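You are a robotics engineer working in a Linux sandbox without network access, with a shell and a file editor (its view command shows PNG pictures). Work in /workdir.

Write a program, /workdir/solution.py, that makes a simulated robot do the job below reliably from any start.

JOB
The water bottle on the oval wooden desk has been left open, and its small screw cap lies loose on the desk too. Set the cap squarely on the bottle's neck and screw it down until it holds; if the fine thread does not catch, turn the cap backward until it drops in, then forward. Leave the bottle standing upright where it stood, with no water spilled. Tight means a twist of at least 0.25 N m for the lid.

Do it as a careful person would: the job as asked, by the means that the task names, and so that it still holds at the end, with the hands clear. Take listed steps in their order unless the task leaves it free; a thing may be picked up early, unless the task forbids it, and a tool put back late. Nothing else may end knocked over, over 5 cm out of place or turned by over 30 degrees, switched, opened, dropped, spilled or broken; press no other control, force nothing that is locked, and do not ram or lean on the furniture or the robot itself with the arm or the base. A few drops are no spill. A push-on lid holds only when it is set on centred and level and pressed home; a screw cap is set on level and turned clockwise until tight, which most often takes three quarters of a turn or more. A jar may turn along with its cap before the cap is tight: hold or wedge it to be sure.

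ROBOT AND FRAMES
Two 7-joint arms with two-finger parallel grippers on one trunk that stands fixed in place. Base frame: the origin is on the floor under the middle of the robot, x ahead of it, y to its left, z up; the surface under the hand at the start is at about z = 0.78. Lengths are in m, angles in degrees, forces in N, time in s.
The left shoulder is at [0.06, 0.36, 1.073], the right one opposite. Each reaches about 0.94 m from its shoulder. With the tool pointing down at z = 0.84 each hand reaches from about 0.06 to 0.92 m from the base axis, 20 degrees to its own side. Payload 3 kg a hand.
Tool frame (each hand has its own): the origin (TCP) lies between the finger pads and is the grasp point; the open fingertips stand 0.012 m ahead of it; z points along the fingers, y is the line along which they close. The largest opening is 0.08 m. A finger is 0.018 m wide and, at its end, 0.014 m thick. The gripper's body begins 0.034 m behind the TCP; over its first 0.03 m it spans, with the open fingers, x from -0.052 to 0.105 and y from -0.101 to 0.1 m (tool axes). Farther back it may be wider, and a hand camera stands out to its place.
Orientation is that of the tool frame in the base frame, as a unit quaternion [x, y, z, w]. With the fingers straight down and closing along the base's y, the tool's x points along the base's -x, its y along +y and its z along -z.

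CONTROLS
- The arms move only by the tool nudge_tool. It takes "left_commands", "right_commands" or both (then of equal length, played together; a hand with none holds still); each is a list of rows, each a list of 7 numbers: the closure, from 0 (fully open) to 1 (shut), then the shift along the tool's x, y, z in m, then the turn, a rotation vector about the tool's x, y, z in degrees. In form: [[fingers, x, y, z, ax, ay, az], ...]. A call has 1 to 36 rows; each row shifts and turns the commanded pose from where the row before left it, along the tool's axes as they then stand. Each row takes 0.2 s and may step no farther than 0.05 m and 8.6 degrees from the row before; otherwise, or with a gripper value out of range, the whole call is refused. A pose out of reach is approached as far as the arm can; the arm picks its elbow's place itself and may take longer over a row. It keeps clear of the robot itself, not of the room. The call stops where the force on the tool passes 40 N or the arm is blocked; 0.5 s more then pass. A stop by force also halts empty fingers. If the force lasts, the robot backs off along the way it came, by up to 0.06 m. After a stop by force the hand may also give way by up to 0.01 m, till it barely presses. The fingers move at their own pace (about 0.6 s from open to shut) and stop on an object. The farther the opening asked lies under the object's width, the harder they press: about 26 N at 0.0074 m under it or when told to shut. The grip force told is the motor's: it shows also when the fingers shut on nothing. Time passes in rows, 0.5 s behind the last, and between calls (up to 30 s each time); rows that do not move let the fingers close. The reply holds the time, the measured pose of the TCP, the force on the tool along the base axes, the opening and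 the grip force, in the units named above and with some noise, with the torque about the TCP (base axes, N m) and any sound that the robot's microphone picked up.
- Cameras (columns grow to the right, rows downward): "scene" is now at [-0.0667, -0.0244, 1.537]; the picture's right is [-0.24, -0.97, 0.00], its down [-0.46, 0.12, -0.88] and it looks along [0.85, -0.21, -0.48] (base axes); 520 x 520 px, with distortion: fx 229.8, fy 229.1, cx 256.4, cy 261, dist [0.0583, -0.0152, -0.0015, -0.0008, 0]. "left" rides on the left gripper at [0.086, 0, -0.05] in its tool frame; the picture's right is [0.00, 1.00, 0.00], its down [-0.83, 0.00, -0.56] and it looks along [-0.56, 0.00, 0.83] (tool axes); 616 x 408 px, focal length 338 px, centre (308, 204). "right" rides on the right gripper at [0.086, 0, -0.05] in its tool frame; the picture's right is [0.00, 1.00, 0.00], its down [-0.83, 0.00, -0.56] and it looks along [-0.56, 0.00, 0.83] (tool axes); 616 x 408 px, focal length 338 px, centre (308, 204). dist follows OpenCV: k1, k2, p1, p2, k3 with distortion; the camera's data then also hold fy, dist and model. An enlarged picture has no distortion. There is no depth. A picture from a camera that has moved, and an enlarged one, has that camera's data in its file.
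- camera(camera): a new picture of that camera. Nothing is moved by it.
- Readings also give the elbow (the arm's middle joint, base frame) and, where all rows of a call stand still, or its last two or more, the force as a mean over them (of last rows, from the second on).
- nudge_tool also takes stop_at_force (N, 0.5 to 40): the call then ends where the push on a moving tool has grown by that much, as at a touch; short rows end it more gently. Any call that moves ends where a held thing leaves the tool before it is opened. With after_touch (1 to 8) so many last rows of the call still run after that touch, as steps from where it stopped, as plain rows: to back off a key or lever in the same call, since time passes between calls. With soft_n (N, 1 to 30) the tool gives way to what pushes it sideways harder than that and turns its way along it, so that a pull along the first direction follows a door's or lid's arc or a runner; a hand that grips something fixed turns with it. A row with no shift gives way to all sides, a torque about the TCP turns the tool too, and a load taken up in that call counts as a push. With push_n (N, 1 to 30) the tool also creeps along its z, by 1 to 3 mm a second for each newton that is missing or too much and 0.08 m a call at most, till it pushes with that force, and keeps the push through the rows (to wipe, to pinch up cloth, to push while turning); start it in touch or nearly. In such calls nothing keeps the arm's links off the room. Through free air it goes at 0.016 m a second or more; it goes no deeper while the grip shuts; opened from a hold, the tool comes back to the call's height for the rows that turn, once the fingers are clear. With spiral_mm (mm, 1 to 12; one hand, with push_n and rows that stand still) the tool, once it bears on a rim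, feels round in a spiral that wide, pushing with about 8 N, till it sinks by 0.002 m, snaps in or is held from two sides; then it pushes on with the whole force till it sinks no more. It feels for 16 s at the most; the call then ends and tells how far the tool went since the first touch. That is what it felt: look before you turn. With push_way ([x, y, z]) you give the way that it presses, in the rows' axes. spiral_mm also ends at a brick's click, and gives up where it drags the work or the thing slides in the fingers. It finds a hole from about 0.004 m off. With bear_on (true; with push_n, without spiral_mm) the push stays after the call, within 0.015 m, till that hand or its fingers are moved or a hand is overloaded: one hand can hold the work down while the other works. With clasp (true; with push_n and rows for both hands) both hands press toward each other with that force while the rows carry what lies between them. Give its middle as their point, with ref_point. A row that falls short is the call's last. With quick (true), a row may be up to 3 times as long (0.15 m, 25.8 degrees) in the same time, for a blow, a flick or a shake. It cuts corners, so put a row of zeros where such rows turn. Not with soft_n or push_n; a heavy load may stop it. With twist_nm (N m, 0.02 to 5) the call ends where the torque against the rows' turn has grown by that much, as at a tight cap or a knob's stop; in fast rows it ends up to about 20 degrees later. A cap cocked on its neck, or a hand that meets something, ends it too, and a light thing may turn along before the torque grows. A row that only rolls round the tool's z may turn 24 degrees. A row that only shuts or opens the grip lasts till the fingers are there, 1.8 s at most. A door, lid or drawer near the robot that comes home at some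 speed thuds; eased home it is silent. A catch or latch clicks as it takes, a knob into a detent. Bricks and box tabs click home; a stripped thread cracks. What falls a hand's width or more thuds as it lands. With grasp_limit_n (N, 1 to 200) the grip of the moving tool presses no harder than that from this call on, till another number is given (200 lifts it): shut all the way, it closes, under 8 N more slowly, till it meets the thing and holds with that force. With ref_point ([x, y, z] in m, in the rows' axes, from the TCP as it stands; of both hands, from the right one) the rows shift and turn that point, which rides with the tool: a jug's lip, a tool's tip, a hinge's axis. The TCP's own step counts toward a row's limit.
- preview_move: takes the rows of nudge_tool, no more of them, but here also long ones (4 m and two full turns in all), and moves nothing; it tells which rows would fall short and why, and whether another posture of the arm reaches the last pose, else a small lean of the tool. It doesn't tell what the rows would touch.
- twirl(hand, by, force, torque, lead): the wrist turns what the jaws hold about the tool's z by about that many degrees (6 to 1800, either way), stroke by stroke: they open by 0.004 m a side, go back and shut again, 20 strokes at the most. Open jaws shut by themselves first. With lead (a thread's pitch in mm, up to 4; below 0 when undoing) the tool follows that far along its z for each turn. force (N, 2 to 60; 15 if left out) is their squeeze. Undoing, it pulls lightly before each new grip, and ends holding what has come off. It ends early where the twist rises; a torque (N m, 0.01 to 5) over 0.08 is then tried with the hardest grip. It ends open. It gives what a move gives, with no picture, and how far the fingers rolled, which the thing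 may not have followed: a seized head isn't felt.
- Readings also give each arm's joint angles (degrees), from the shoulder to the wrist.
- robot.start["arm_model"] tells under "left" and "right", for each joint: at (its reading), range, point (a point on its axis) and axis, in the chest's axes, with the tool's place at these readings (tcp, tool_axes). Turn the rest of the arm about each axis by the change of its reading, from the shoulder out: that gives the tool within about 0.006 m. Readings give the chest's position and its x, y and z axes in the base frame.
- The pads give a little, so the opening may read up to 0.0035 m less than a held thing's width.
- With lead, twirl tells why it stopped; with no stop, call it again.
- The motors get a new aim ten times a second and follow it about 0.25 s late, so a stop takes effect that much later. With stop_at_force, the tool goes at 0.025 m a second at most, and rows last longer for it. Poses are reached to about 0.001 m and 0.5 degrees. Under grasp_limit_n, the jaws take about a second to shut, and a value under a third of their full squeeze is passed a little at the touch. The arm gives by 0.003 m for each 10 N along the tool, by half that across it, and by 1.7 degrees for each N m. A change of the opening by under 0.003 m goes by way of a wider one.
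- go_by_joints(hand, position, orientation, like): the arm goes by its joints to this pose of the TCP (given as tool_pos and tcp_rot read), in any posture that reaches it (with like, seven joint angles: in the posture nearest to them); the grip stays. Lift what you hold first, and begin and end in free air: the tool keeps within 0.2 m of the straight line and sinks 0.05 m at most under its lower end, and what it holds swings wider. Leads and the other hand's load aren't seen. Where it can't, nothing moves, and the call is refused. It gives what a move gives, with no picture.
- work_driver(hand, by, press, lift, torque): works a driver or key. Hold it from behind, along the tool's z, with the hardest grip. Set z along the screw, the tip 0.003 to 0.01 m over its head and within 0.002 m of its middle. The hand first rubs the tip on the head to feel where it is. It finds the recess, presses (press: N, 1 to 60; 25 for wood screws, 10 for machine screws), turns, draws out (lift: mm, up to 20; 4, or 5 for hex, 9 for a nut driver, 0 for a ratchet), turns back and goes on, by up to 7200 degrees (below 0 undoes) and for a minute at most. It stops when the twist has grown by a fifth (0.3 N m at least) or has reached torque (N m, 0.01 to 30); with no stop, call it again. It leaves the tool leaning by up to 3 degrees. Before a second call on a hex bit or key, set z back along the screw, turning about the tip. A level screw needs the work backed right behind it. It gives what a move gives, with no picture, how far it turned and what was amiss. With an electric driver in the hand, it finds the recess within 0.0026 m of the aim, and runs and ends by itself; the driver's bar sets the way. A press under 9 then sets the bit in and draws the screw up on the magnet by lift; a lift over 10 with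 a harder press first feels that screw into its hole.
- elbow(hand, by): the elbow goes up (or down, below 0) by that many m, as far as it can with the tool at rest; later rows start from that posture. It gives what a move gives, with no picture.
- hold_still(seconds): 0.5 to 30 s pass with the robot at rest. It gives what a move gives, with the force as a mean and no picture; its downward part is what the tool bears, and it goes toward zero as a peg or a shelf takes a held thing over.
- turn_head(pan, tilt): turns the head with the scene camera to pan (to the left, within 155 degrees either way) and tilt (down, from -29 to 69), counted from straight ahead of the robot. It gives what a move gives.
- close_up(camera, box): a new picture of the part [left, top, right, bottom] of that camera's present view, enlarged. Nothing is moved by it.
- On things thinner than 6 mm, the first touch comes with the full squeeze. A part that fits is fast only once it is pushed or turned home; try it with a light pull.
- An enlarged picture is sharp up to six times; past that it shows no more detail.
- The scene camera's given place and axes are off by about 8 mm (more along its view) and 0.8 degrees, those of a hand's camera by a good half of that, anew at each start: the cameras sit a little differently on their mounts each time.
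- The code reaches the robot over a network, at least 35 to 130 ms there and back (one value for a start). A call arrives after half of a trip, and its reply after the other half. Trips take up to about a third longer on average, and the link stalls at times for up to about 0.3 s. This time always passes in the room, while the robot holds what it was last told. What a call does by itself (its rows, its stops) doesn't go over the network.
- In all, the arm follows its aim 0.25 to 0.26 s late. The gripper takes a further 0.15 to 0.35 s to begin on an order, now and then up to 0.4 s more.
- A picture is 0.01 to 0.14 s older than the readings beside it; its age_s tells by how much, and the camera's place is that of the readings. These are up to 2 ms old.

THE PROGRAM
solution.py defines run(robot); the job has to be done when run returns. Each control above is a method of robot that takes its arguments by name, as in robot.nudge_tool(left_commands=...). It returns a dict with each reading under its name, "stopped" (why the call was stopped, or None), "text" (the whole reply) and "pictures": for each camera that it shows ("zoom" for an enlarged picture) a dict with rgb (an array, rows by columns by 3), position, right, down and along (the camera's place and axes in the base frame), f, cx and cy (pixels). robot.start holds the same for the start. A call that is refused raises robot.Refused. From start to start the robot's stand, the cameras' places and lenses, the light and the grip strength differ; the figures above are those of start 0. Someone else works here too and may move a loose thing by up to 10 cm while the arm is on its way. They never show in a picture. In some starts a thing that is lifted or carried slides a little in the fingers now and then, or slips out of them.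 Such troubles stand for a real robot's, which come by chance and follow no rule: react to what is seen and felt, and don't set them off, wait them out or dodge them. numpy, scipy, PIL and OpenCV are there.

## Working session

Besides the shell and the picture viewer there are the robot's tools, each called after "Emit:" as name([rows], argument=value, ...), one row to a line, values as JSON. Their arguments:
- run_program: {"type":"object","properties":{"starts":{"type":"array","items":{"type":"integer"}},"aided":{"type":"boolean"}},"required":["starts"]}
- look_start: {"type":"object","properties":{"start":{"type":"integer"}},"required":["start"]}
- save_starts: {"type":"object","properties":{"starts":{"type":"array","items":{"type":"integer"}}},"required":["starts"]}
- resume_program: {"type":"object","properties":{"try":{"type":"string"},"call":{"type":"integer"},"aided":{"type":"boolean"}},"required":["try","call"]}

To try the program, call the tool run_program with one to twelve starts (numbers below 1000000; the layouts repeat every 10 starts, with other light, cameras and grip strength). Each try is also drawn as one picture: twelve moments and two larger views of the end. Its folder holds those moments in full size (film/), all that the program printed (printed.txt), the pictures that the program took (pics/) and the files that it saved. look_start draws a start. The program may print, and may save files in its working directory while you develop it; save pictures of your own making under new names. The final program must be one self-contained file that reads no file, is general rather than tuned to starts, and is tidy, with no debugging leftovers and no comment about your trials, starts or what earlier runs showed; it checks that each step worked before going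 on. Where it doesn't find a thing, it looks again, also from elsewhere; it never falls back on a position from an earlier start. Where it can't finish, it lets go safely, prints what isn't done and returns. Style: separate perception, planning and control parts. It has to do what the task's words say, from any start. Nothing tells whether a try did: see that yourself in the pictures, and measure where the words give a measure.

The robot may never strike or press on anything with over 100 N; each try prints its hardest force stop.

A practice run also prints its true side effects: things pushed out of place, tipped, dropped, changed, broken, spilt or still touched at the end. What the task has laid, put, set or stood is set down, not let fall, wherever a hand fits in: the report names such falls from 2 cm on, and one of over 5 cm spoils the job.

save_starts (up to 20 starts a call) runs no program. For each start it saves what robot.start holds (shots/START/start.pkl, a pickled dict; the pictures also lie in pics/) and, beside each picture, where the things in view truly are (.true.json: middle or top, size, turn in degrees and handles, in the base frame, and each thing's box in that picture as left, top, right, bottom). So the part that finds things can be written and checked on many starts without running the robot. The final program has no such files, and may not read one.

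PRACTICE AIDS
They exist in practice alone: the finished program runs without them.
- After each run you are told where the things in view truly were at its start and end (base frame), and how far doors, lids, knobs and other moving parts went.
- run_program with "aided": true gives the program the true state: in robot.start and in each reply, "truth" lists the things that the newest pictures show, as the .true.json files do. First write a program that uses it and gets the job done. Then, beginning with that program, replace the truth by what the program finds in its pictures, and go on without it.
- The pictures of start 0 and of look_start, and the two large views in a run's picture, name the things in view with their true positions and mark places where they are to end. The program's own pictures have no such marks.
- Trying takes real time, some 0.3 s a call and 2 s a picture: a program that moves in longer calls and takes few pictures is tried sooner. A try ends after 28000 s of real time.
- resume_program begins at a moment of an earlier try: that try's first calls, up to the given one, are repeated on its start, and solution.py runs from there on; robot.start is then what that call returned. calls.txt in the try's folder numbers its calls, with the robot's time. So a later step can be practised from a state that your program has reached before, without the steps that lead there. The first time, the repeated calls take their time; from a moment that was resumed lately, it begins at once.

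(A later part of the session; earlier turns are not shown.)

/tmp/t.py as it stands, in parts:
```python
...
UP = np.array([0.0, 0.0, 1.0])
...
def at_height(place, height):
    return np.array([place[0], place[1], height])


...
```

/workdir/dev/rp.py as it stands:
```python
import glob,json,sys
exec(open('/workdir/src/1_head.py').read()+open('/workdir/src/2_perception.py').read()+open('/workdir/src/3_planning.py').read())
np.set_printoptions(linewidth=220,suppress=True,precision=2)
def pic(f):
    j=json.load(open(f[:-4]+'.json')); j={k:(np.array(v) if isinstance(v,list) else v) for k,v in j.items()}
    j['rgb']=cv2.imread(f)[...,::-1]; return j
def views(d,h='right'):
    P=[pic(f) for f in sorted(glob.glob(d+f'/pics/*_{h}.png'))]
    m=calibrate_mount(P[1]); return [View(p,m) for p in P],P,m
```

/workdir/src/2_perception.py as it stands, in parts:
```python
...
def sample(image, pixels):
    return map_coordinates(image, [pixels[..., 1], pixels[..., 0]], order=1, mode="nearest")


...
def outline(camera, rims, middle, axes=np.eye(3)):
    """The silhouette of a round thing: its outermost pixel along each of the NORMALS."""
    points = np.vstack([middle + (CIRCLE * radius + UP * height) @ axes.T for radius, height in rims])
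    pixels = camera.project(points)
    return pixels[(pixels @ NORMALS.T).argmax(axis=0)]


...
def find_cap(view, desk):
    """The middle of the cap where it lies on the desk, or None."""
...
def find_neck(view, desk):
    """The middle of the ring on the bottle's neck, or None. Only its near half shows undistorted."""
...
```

View /workdir/dev/v.png

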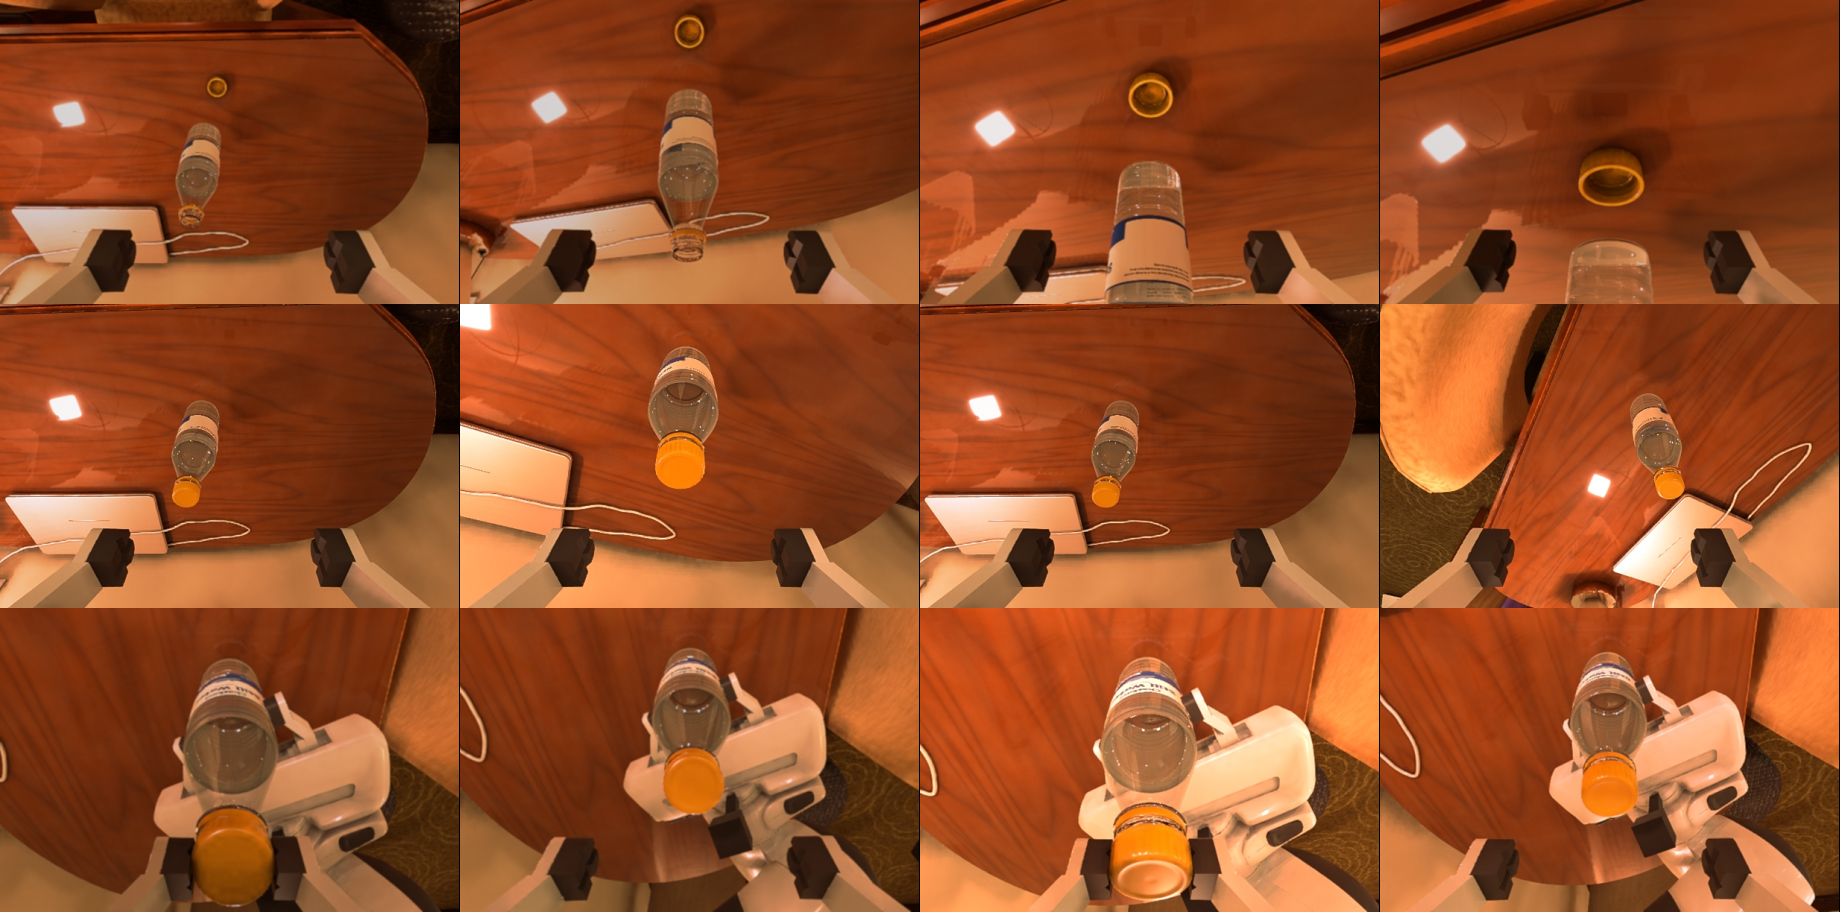

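```bash
cd /workdir/dev; cat > ev10.py <<'E'
from rp import *
import re
def cov(v,n,r=0.008):
    top=at_height(n,0.996); on,ar=(outline(v,((x,0),),top) for x in (r,0.024))
    return np.percentile(sample(v.tint,on),25)-np.median(sample(v.tint,ar))
def hollow(v,c):
    top=c+UP*0.0065; a,b=(np.median(sample(v.red,outline(v,((x,0),),top))) for x in (0.008,0.0143))
    return a/b, np.median(sample(v.red,outline(v,((0.0128,0),),c)))/np.median(v.red), b/np.median(v.red)
O=[];C=[];H=[]
for d in sorted(glob.glob('/workdir/runs/020_*')+glob.glob('/workdir/runs/016_*')):
    V,P,m=views(d); n=find_neck(V[2],0.78); O.append(cov(V[2],n)); C.append([cov(v,n) for v in V[-2:]])
    c=find_cap(V[6],0.78); H.append([hollow(v,find_cap(v,0.78)) for v in V[3:8]])
print('open',np.array(O),'\ncapped',np.array(C).T); H=np.array(H); print('upright min',H.min(0).T,'max',H.max(0).T)
V,P,m=views('/workdir/runs/022_start1'); c=np.array([0.658,-0.073,0.7865])
print('hollow',np.array([hollow(v,c if find_cap(v,0.78) is None else find_cap(v,0.78)) for v in V[11:15]]).T)
for s,i,n in((2,11,(0.71,-0.1)),(3,15,(0.708,-0.051)),(4,17,(0.76,-0.1)),(5,17,(0.71,-0.1))):
    V,P,m=views(f'/workdir/runs/022_start{s}'); print(s,cov(V[i],np.array(n)),V[i].tool_place)
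E
python3 ev10.py
```

```text
open [-0.02 -0.01 -0.01 -0.   -0.02 -0.02 -0.01 -0.   -0.01 -0.02  0.   -0.02 -0.01  0.01 -0.01 -0.01 -0.03 -0.01  0.   -0.02  0.   -0.02  0.01  0.  ] 
capped [[0.22 0.22 0.17 0.2  0.21 0.22 0.2  0.23 0.21 0.24 0.2  0.22 0.21 0.2  0.2  0.23 0.23 0.22 0.2  0.22 0.21 0.24 0.19 0.2 ]
 [0.19 0.18 0.16 0.18 0.18 0.19 0.17 0.19 0.19 0.2  0.18 0.18 0.19 0.17 0.17 0.21 0.19 0.19 0.18 0.2  0.19 0.18 0.18 0.18]]
upright min [[1.12 1.09 1.06 1.03 1.02]
 [1.35 1.44 1.59 1.75 1.53]
 [1.16 1.31 1.49 1.69 1.6 ]] max [[1.22 1.21 1.19 1.19 1.11]
 [1.71 1.78 1.89 2.04 1.88]
 [1.52 1.58 1.75 1.95 1.91]]
hollow [[0.78 0.79 0.67 0.57]
 [1.14 0.96 0.88 0.78]
 [1.15 1.03 1.14 1.13]]
2 0.2187717 [ 0.71 -0.1   1.06]
3 0.22583337 [ 0.71 -0.05  1.04]
4 0.19526139 [ 0.76 -0.1   1.04]
5 0.16881846 [ 0.71 -0.1   1.04]
```

```bash
cd /workdir && ls . dev src && cat src/1_head.py src/2_perception.py
```

```text
.:
dev
pics
runs
shots
solution.py
src
start0

dev:
E.pkl
E6.pkl
E6b.pkl
E7.pkl
MM.pkl
build.sh
cal.py
cal2.py
cal3.py
case.py
data.py
e1.py
e10.py
e11.py
e2.py
e3.py
e4.py
e5.py
e6.py
e7.py
e8.py
e9.py
ev1.py
ev10.py
ev2.py
ev3.py
ev4.py
ev5.py
ev6.py
ev7.py
ev8.py
ev9.py
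hA.py
hB.py
harness.py
key.py
kin.py
lib.py
m1.py
m_left.png
m_right.png
m_scene.png
mont.py
perc.py
rp.py
trace.py
trace2.py
trace3.py
v.png
v.py
x1.py

src:
1_head.py
2_perception.py
3_planning.py
4_control.py
5_job.py
"""Screw the loose cap onto the open water bottle.

One hand picks the cap up, sets it on the neck and turns it tight, while the other holds the bottle.
Perception turns pictures into places, planning turns places into poses, control moves the hands,
and the job strings the steps together and checks each of them.
Lengths are in m, angles in degrees, forces in N and twists in N m.
"""
import cv2
import numpy as np
from scipy.ndimage import gaussian_filter1d, map_coordinates
from scipy.optimize import least_squares
from scipy.spatial.transform import Rotation

UP = np.array([0.0, 0.0, 1.0])
DESK_GUESS = 0.78

# The cap and the bottle. Heights count from the desk; an outline lists rims as (radius, height over the middle).
CAP_RADIUS = 0.016
CAP_HEIGHT = 0.013
CAP_OUTLINE = ((0.0157, -0.0061), (0.0142, 0.0061))
BOTTLE_RADIUS = 0.032
RIM_HEIGHT = 0.213
RING_HEIGHT = 0.2002
RING_RADIUS = 0.0155
RING_HALF_WIDTH = 0.002
CLOSED_CAP_HEIGHT = 0.210

# The hand, in the tool frame.
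FULL_OPENING = 0.08
FINGERTIP = 0.0124
PAD_CORNER = np.array([0.0088, 0.0097, 0.0096])
GRIP_POINT = np.array([0.0, 0.0, 0.0085])
CAMERA_PLACE = np.array([0.0862, 0.0, -0.0505])
CAMERA_AXES = Rotation.from_euler("YZ", [-34.2, 90], degrees=True).as_matrix()
MOUNT_SPREAD = np.array([0.003, 0.003, 0.006, 0.006, 0.006, 0.006])


class Trouble(Exception):
    """A step did not work."""


def distance(a, b):
    """The horizontal distance of two places."""
    return float(np.linalg.norm(a[:2] - b[:2]))


def at_height(place, height):
    return np.array([place[0], place[1], height])


# ---------------------------------------------------------------- perception

ANGLES = np.linspace(0, 2 * np.pi, 144, endpoint=False)
CIRCLE = np.c_[np.cos(ANGLES), np.sin(ANGLES), np.zeros(len(ANGLES))]
NORMALS = CIRCLE[::2, :2]


class Camera:
    """A hand camera as it stood for one picture, corrected by the error of its mount (shift, turn)."""

    def __init__(self, picture, mount):
        given = Rotation.from_matrix(np.c_[picture["right"], picture["down"], picture["along"]]).as_matrix()
        self.tool_axes = given @ CAMERA_AXES.T
        self.tool_place = picture["position"] - self.tool_axes @ CAMERA_PLACE
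        self.origin = picture["position"] + given @ mount[:3]
        self.axes = given @ Rotation.from_rotvec(mount[3:]).as_matrix()
        self.focal = picture["f"]
        self.centre = np.array([picture["cx"], picture["cy"]]) - 0.5
        self.size = np.array(picture["rgb"].shape[1::-1])

    def project(self, points):
        local = (points - self.origin) @ self.axes
        return local[..., :2] / np.maximum(local[..., 2:], 1e-6) * self.focal + self.centre

    def shows(self, pixels, margin=2):
        return np.all((pixels >= margin) & (pixels <= self.size - 1 - margin), axis=-1)

    def from_tool(self, points):
        return self.tool_place + points @ self.tool_axes.T


class View(Camera):
    """A picture with its camera. The yellow cap and the yellow ring under the thread have a high tint."""

    def __init__(self, picture, mount):
        super().__init__(picture, mount)
        rgb = cv2.GaussianBlur(picture["rgb"].astype(np.float32), (0, 0), 0.8)
        self.red = rgb[..., 0] + 6
        self.tint = (rgb[..., 1] - rgb[..., 2]) / self.red


def sample(image, pixels):
    return map_coordinates(image, [pixels[..., 1], pixels[..., 0]], order=1, mode="nearest")


def find_edges(image, pixels, normals, reach):
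    """Where the image falls most steeply along each normal, within reach of its pixel, and how steeply."""
    steps = np.arange(-reach, reach + 0.01, 0.25)
    line = pixels[:, None] + steps[None, :, None] * normals[:, None]
    across = (normals[:, ::-1] * [1, -1])[:, None]
    profile = np.mean([sample(image, line + k * across) for k in (-1, 0, 1)], axis=0)
    fall = -4 * gaussian_filter1d(profile, 2.5, axis=1, order=1, mode="nearest")
    return pixels + steps[fall.argmax(axis=1), None] * normals, fall.max(axis=1)


def pad_edges(camera):
    """Pixels along two edges of each open finger pad, with their outward normals."""
    shares = np.linspace(0, 1, 10)[:, None]
    pixels, normals = [], []
    for side in (-1, 1):
        corner = (PAD_CORNER + [0, FULL_OPENING / 2, 0]) * [1, side, 1]
        inward, back = np.array([0, -side, 0]), np.array([0, 0, -1])
        for way, length, other in ((inward, 0.005, back), (back, 0.014, inward)):
            line = camera.project(camera.from_tool(corner + way * (0.0015 + length * shares)))
            along = line[-1] - line[0]
            normal = np.array([along[1], -along[0]]) / np.linalg.norm(along)
            into_pad = camera.project(camera.from_tool(corner + 0.003 * other)) - line[0]
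            pixels.append(line)
            normals.append(np.tile(-np.sign(normal @ into_pad) * normal, (len(shares), 1)))
    return np.vstack(pixels), np.vstack(normals)


def calibrate_mount(picture):
    """The error of a camera's mount, from where it sees its own open fingers; None if they are not clear."""
    dark = -np.log(cv2.GaussianBlur(picture["rgb"][..., 0].astype(np.float32), (0, 0), 0.8) + 40)
    mount = np.zeros(6)
    pixels, normals = pad_edges(Camera(picture, mount))
    shifts = np.stack(np.meshgrid(np.arange(-50, 51), np.arange(-40, 41)), axis=-1).reshape(-1, 1, 2)
    edges = []
    for pad in np.split(np.arange(len(pixels)), 2):
        moved = pixels[pad] + shifts
        contrast = sample(dark, moved - 2.5 * normals[pad]) - sample(dark, moved + 2.5 * normals[pad])
        weaker_edge = np.minimum(*[edge.mean(axis=1) for edge in np.split(contrast, 2, axis=1)])
        edges.append(moved[weaker_edge.argmax()])
    edges = np.vstack(edges)

    def misfit(mount):
        model, normal = pad_edges(Camera(picture, mount))
        return np.sum((model - edges) * normal, axis=1)

    for reach in (4, 3, None):
        mount = least_squares(lambda m: np.r_[misfit(m), 2 * m / MOUNT_SPREAD], mount,
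                              loss="soft_l1", x_scale=MOUNT_SPREAD).x
        if reach:
            edges, _ = find_edges(dark, *pad_edges(Camera(picture, mount)), reach)
    sound = np.mean(np.abs(misfit(mount)) < 1.2) > 0.8 and np.all(np.abs(mount) < 4.5 * MOUNT_SPREAD)
    return mount if sound else None


def outline(camera, rims, middle, axes=np.eye(3)):
    """The silhouette of a round thing: its outermost pixel along each of the NORMALS."""
    points = np.vstack([middle + (CIRCLE * radius + UP * height) @ axes.T for radius, height in rims])
    pixels = camera.project(points)
    return pixels[(pixels @ NORMALS.T).argmax(axis=0)]


def fit_outline(view, model, guess, spread, reaches=(8, 4, 3), use=None):
    """Fit model(parameters) to the edges of the tint. Gives the parameters and the share of the outline found."""
    guess, spread = np.asarray(guess, float), np.asarray(spread, float)
    use = np.ones(len(NORMALS), bool) if use is None else use
    params = guess

    def misfit(params):
        return np.sum((model(params) - edges) * NORMALS, axis=1)[good]

    for reach in reaches:
        pixels = model(params)
        edges, steepness = find_edges(view.tint, pixels, NORMALS, reach)
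        good = use & (steepness > 0.012) & view.shows(pixels)
        if good.sum() < 8:
            return params, 0.0
        if reach == reaches[-1]:
            # Blur shifts the edges of a colour ratio toward the darker side, but not those of a colour difference.
            level = np.median(sample(view.tint, edges[good]))
            edges, _ = find_edges((view.tint - level) * view.red, pixels, NORMALS, reach)
        params = least_squares(lambda p: np.r_[misfit(p), (p - guess) / spread], params,
                               loss="soft_l1", f_scale=0.7, x_scale=spread).x
    return params, np.sum(np.abs(misfit(params)) < 1.8) / use.sum()


def round_patches(view, height, inner, outer, least):
    """Places on a level plane where the tint at radius inner exceeds that at radius outer all around."""
    cell = 0.002
    steps = np.arange(-0.6, 0.6, cell)
    grid = np.dstack(np.meshgrid(view.origin[0] + steps, view.origin[1] + steps, [height]))
    pixels = view.project(grid)
    plane = cv2.GaussianBlur(sample(view.tint, pixels), (0, 0), 0.7)

    def shifted(offset):
        return cv2.warpAffine(plane, np.c_[np.eye(2), -offset / cell], plane.shape)

    contrasts = np.sort([shifted(inner * way) - shifted(outer * way) for way in NORMALS[::6]], axis=0)
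    response = contrasts[1:6].mean(axis=0) * view.shows(pixels, margin=8)
    places = []
    while len(places) < 5 and response.max() > least:
        places.append(grid[np.unravel_index(response.argmax(), response.shape)])
        response[np.linalg.norm(grid - places[-1], axis=-1) < 0.02] = 0
    return places


def capture_reaches(view, place):
    """Edge search ranges in pixels, the first wide enough for a guess that is 4 mm off."""
    first = 0.004 * view.focal / np.linalg.norm(place - view.origin)
    return max(first, 5), max(first / 2, 4), 3


def is_yellow(view, middle, radius, use=slice(None)):
    """Whether a level circle is bright and of a higher tint than what lies around it."""
    on, around = (outline(view, ((r, 0),), middle)[use] for r in (radius, radius + 0.012))
    bright = np.median(sample(view.red, on)) > 0.65 * np.median(view.red)
    return bright and np.median(sample(view.tint, on) - sample(view.tint, around)) > 0.055


def find_cap(view, desk):
    """The middle of the cap where it lies on the desk, or None."""
    height = desk + CAP_HEIGHT / 2

    def model(p):
        return outline(view, np.array(CAP_OUTLINE) * p[2], at_height(p, height))

    for place in round_patches(view, height, 0.012, 0.026, least=0.09):
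        params, share = fit_outline(view, model, [*place[:2], 1], [0.02, 0.02, 0.1], capture_reaches(view, place))
        middle = at_height(params, height)
        if share > 0.55 and 0.87 < params[2] < 1.15 and is_yellow(view, middle, 0.8 * CAP_RADIUS):
            return middle
    return None


def find_neck(view, desk):
    """The middle of the ring on the bottle's neck, or None. Only its near half shows undistorted."""
    height = desk + RING_HEIGHT
    in_fingers = view.project(view.from_tool(GRIP_POINT))

    def model(p):
        return outline(view, ((p[2], -RING_HALF_WIDTH), (p[2], RING_HALF_WIDTH)), at_height(p, height))

    best, best_share = None, 0.65
    for place in round_patches(view, height, 0.014, 0.023, least=0.02):
        pixel = view.project(place)
        if np.linalg.norm(pixel - in_fingers) < 0.17 * view.focal:
            continue
        down = view.project(place - 0.01 * UP) - pixel
        near_half = NORMALS @ down > -0.2 * np.linalg.norm(down)
        params, share = fit_outline(view, model, [*place[:2], RING_RADIUS], [0.02, 0.02, 0.002],
                                    capture_reaches(view, place), near_half)
        middle = at_height(params, height)
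        if share > best_share and 0.92 < params[2] / RING_RADIUS < 1.2:
            if is_yellow(view, middle, 0.97 * RING_RADIUS, near_half):
                best, best_share = middle, share
    return best


def find_held_cap(view, guess):
    """The middle of the cap in the tool frame and its tilt in the fingers, or None."""
    def model(p):
        axes = view.tool_axes @ Rotation.from_euler("y", 180 + p[3], degrees=True).as_matrix()
        return outline(view, CAP_OUTLINE, view.from_tool(p[:3]), axes)

    fits = [fit_outline(view, model, [*guess, 0], [0.004, 0.001, 0.004, 8], reaches)
            for reaches in ((5, 4, 3), (14, 8, 4, 3), (28, 14, 8, 4, 3))]
    params, share = max(fits, key=lambda fit: fit[1])
    return (params[:3], params[3]) if share > 0.6 else None


def find_cap_on_neck(view, neck):
    """The middle of the cap where it sits on the neck, or None."""
    top_radius, top = CAP_OUTLINE[1]

    def model(p):
        rims = ((RING_RADIUS, -RING_HALF_WIDTH), (CAP_OUTLINE[0][0], p[2] - top), (top_radius, p[2] + top))
        return outline(view, rims, at_height(p, neck[2]))

    params, share = fit_outline(view, model, [*neck[:2], CLOSED_CAP_HEIGHT - RING_HEIGHT],
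                                [0.005, 0.005, 0.005], (14, 8, 4, 3))
    middle = at_height(params, neck[2] + params[2])
    above_ring = params[2] > CLOSED_CAP_HEIGHT - RING_HEIGHT - 0.003
    return middle if share > 0.6 and above_ring and is_yellow(view, middle, 0.8 * CAP_RADIUS) else None
```

```bash
cd /workdir && cat src/3_planning.py src/4_control.py
```

```text
# ---------------------------------------------------------------- planning

ARM_LENGTH = 0.7194
WRIST_TO_TOOL = 0.207
WRIST_OFFSET = 0.088
FOREARM_RADIUS = 0.085
BODY_CORNERS = np.array([[x, 0.0, z] for x in (-0.052, 0.125) for z in (-0.034, -0.12)])
BODY_HALF_WIDTH = 0.101

TRAVEL_HEIGHT = RIM_HEIGHT + 0.05
LOOKOUT_HEIGHT = 0.37
HOLD_HEIGHT = 0.10
HOLD_SLANT = 37
HOLD_POSTURE = [15, 50, 10, 100, 120, 60, 35]


def pointing_down(yaw, lean=0):
    """Tool axes whose camera looks toward yaw. A positive lean tips the wrist that way too."""
    return Rotation.from_euler("ZY", [yaw, 180 + lean], degrees=True).as_matrix()


def heading(yaw):
    return np.array([np.cos(np.radians(yaw)), np.sin(np.radians(yaw)), 0.0])


def bearing(start, end):
    return float(np.degrees(np.arctan2(end[1] - start[1], end[0] - start[0])))


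class Arm:
    """The geometry of one arm; side is 1 for the left one and -1 for the right one."""

    def __init__(self, side, shoulder):
        self.side = side
        self.shoulder = shoulder

    def wrist(self, place, axes):
        behind = place - WRIST_TO_TOOL * axes[:, 2]
        homeward = axes[:, :2] @ axes[:, :2].T @ (self.shoulder - behind)
        return behind + WRIST_OFFSET * homeward / np.linalg.norm(homeward)

    def spare_reach(self, place, axes):
        return ARM_LENGTH - np.linalg.norm(self.wrist(place, axes) - self.shoulder)

    def within_reach(self, place, axes):
        """The place, drawn toward the shoulder as far as it takes to reach it."""
        shortfall = max(0.0, 0.008 - self.spare_reach(place, axes))
        return place + 1.05 * shortfall * heading(bearing(place, self.shoulder))

    def yaw_at(self, place, inward):
        """The yaw that is turned by inward from the arm's own direction; -100 to 190 suits the wrist."""
        return bearing(self.shoulder, place) - self.side * inward

    def parking(self, desk):
        return np.array([0.5, self.side * 0.42, desk + LOOKOUT_HEIGHT]), pointing_down(0)

    def lookouts(self, desk):
        """Poses from which the hand's camera sees the desk ahead, then all around and from other places."""
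        for x, y in ((0.60, 0.05), (0.68, 0.27)):
            for inward in (0, -60, 60, 125, 180):
                yield np.array([x, self.side * y, desk + LOOKOUT_HEIGHT]), pointing_down(-self.side * inward)

    def bottle_gap(self, place, yaw, lean, neck):
        """The room, seen from above, between the bottle and this hand and forearm down at a place."""
        axes, ahead = pointing_down(yaw, lean), heading(yaw)
        extent = BODY_CORNERS @ axes.T @ ahead
        along, across = (neck - place) @ ahead, abs((neck - place) @ heading(yaw + 90))
        body_gap = np.hypot(max(extent.min() - along, along - extent.max(), 0), max(across - BODY_HALF_WIDTH, 0))
        forearm = np.linspace(place - WRIST_TO_TOOL * axes[:, 2], self.shoulder, 80)
        forearm_gap = np.linalg.norm(forearm[:, :2] - neck[:2], axis=1).min()
        return min(body_gap - BOTTLE_RADIUS, forearm_gap - FOREARM_RADIUS - RING_RADIUS)

    def plan_yaw(self, cap, lean, neck):
        """The yaw at which the hand reaches the cap and keeps best clear of the bottle, or None."""
        options = []
        for inward in range(-100, 191, 5):
            yaw = self.yaw_at(cap, inward)
            gap = self.bottle_gap(cap, yaw, lean, neck)
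            if gap > 0.012 and self.spare_reach(cap, pointing_down(yaw, lean)) > 0.006:
                facing_bottle = heading(yaw) @ heading(bearing(cap, neck))
                options.append((min(gap, 0.03) + 0.01 * facing_bottle, yaw))
        return max(options)[1] if options else None

    def plan_hold(self, neck, desk):
        """The pose of a level hand round the bottle's body, with its camera on top."""
        ahead = heading(self.yaw_at(neck, HOLD_SLANT))
        return at_height(neck, desk + HOLD_HEIGHT) - 0.004 * ahead, np.c_[UP, np.cross(ahead, UP), ahead]


def standing_off(place, axes):
    """The pose, well back from the bottle and above it, from which the holder comes in."""
    return place - 0.21 * axes[:, 2] + 0.14 * UP, axes


def plan_roles(arms, neck):
    """The arm that turns the cap and the one that holds the bottle."""
    turner, holder = sorted(arms, key=lambda arm: distance(arm.shoulder, neck))
    if turner.spare_reach(neck + 0.03 * UP, pointing_down(0)) < 0.005:
        raise Trouble("the bottle's neck is out of reach")
    return turner, holder


def plan_pick(arms, cap, neck):
    """The arm, yaw and lean for taking the cap: as upright as can be, and by the first arm if it can."""
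    for lean in (0, 10, -10, 20, -18, 30):
        for arm in arms:
            yaw = arm.plan_yaw(cap, lean, neck)
            if yaw is not None:
                return arm, yaw, lean
    raise Trouble("no hand can get at the cap")


def plan_relay(carrier, yaw, lean, turner, cap, neck):
    """The place nearest to where the cap lay at which the carrier can put it down for the turner to take."""
    places = [at_height(neck + radius * heading(way), cap[2])
              for radius in (0.15, 0.18) for way in range(0, 360, 10)]
    for place in sorted(places, key=lambda place: distance(place, cap)):
        margins = (carrier.spare_reach(place, pointing_down(yaw, lean)), carrier.bottle_gap(place, yaw, lean, neck),
                   turner.spare_reach(place, pointing_down(0)), turner.bottle_gap(place, bearing(place, neck), 0, neck))
        if min(margins) > 0.02:
            return place
    raise Trouble("there is no place to put the cap down")


# ---------------------------------------------------------------- control

STILL = np.zeros(6)
MOST_ROWS = 36
ROW_SHIFT = 0.035
ROW_TURN = 8
WRIST_MARGIN = 25
TOUCH_FORCE = 3
PRESS_FORCE = 4


class Hand(Arm):
    """An arm with its gripper and camera. Both hands share one dict of the latest readings.

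    Rows go on from the commanded pose, about which the measured one scatters, so the hand keeps track of its aim.
    """

    def __init__(self, robot, readings, name):
        model = readings["arm_model"][name]
        shoulder = readings["chest position"] + np.array(model["point"][1]) @ readings["chest axes"]
        super().__init__(1 if name == "left" else -1, shoulder)
        self.robot, self.readings, self.name = robot, readings, name
        self.wrist_range = np.array(model["range"][-1])
        self.roll_sign = np.sign(np.dot(model["axis"][-1], model["tool_axes"][2]))
        self.first_posture = list(self.read("joint angles"))
        self.aim_place, self.aim_axes = self.place, self.axes
        self.closure = 0
        self.mount = None

    def read(self, key):
        return self.readings[f"{self.name}_{key}"]

    @property
    def place(self):
        return np.array(self.read("tool_pos"))

    @property
    def axes(self):
        return Rotation.from_quat(self.read("tcp_rot")).as_matrix()

    @property
    def points_down(self):
        return self.axes[2, 2] < -0.5

    def holds(self, radius):
        return self.closure == 1 and abs(self.read("width") + 0.002 - 2 * radius) < 0.005

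    def roll_room(self, way):
        """How far the wrist can still roll clockwise (way 1) or back (way -1)."""
        to_limits = (self.wrist_range - self.read("joint angles")[-1]) * self.roll_sign * way
        return to_limits.max() - WRIST_MARGIN

    def look(self):
        picture = self.robot.camera(camera=self.name)["pictures"][self.name]
        if self.mount is None and self.closure == 0:
            self.mount = calibrate_mount(picture)
        return View(picture, np.zeros(6) if self.mount is None else self.mount)

    def take_reply(self, reply, gave_way=False):
        self.readings.update(reply)
        if reply["stopped"] or gave_way or np.linalg.norm(self.place - self.aim_place) > 0.006:
            self.aim_place, self.aim_axes = self.place, self.axes
        return reply["stopped"]

    def play(self, rows, **options):
        """Play rows of shift and turn. Gives the reason for a stop, or None."""
        for first in range(0, len(rows), MOST_ROWS):
            batch = np.array(rows[first:first + MOST_ROWS], float)
            commands = [[self.closure, *row] for row in batch.tolist()]
            reply = self.robot.nudge_tool(**{f"{self.name}_commands": commands}, **options)
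            for row in batch:
                self.aim_place = self.aim_place + self.aim_axes @ row[:3]
                self.aim_axes = self.aim_axes @ Rotation.from_rotvec(row[3:], degrees=True).as_matrix()
            if self.take_reply(reply, gave_way="push_n" in options):
                return reply["stopped"]
        return None

    def grip(self, closure, **options):
        self.closure = closure
        self.play([STILL] * 2, **options)

    def rows_to(self, place, axes):
        """Rows along a straight line; the tool rolls the way round that keeps the wrist within its range."""
        shift = self.aim_axes.T @ (place - self.aim_place)
        turn = Rotation.from_matrix(self.aim_axes.T @ axes).as_rotvec(degrees=True)
        roll = turn[2] + bearing(self.shoulder, place) - bearing(self.shoulder, self.place)
        wrist = self.read("joint angles")[-1] + self.roll_sign * roll
        if abs(turn[2]) > 45 and abs(wrist - self.wrist_range.mean()) > 180:
            turn *= 1 - 360 / np.linalg.norm(turn)
        count = int(max(np.linalg.norm(shift) / ROW_SHIFT, np.linalg.norm(turn) / ROW_TURN)) + 1
        turned = Rotation.from_rotvec(np.outer(np.arange(count) / count, turn), degrees=True)
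        return [np.r_[step, turn] / count for step in turned.inv().apply(shift)]

    def move(self, place, axes=None, **options):
        """Go to a pose through free air."""
        axes = self.aim_axes if axes is None else axes
        stopped = self.play(self.rows_to(place, axes) + [STILL] * 2, **options)
        if stopped:
            raise Trouble(f"the {self.name} hand was stopped ({stopped})")
        if np.linalg.norm(place - self.place) > 0.02:
            raise Trouble(f"the {self.name} hand fell short of its place")

    def swing(self, place, axes, posture):
        """Go to a far pose by the joints, into the posture nearest to the one given."""
        reply = self.robot.go_by_joints(hand=self.name, position=place.tolist(), like=posture,
                                        orientation=Rotation.from_matrix(axes).as_quat().tolist())
        self.aim_place, self.aim_axes = place, axes
        if self.take_reply(reply):
            raise Trouble(f"the {self.name} arm was stopped ({reply['stopped']})")

    def rise(self, height):
        if self.place[2] < height - 0.005:
            self.move(self.within_reach(at_height(self.aim_place, height), self.aim_axes))

    def feel_down(self, depth, step):
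        """Go down until the first light touch, by depth at the most. Tells whether it touched."""
        row = np.r_[self.aim_axes.T @ UP * -step, 0, 0, 0]
        return bool(self.play([row] * round(depth / step) + [STILL], stop_at_force=TOUCH_FORCE))

    def roll(self, step, count, pivot, twist):
        """Roll about a point of the tool while pressing lightly. Gives the angle and whether the twist ended it."""
        before = self.axes
        stopped = self.play([[0, 0, 0, 0, 0, step]] * count,
                            ref_point=pivot.tolist(), push_n=PRESS_FORCE, twist_nm=twist)
        if stopped and "torque" not in stopped:
            raise Trouble(f"the {self.name} hand was stopped ({stopped})")
        turn = Rotation.from_matrix(before.T @ self.axes).as_rotvec(degrees=True)[2]
        return (turn * np.sign(step) + 10) % 360 - 10, bool(stopped)
```

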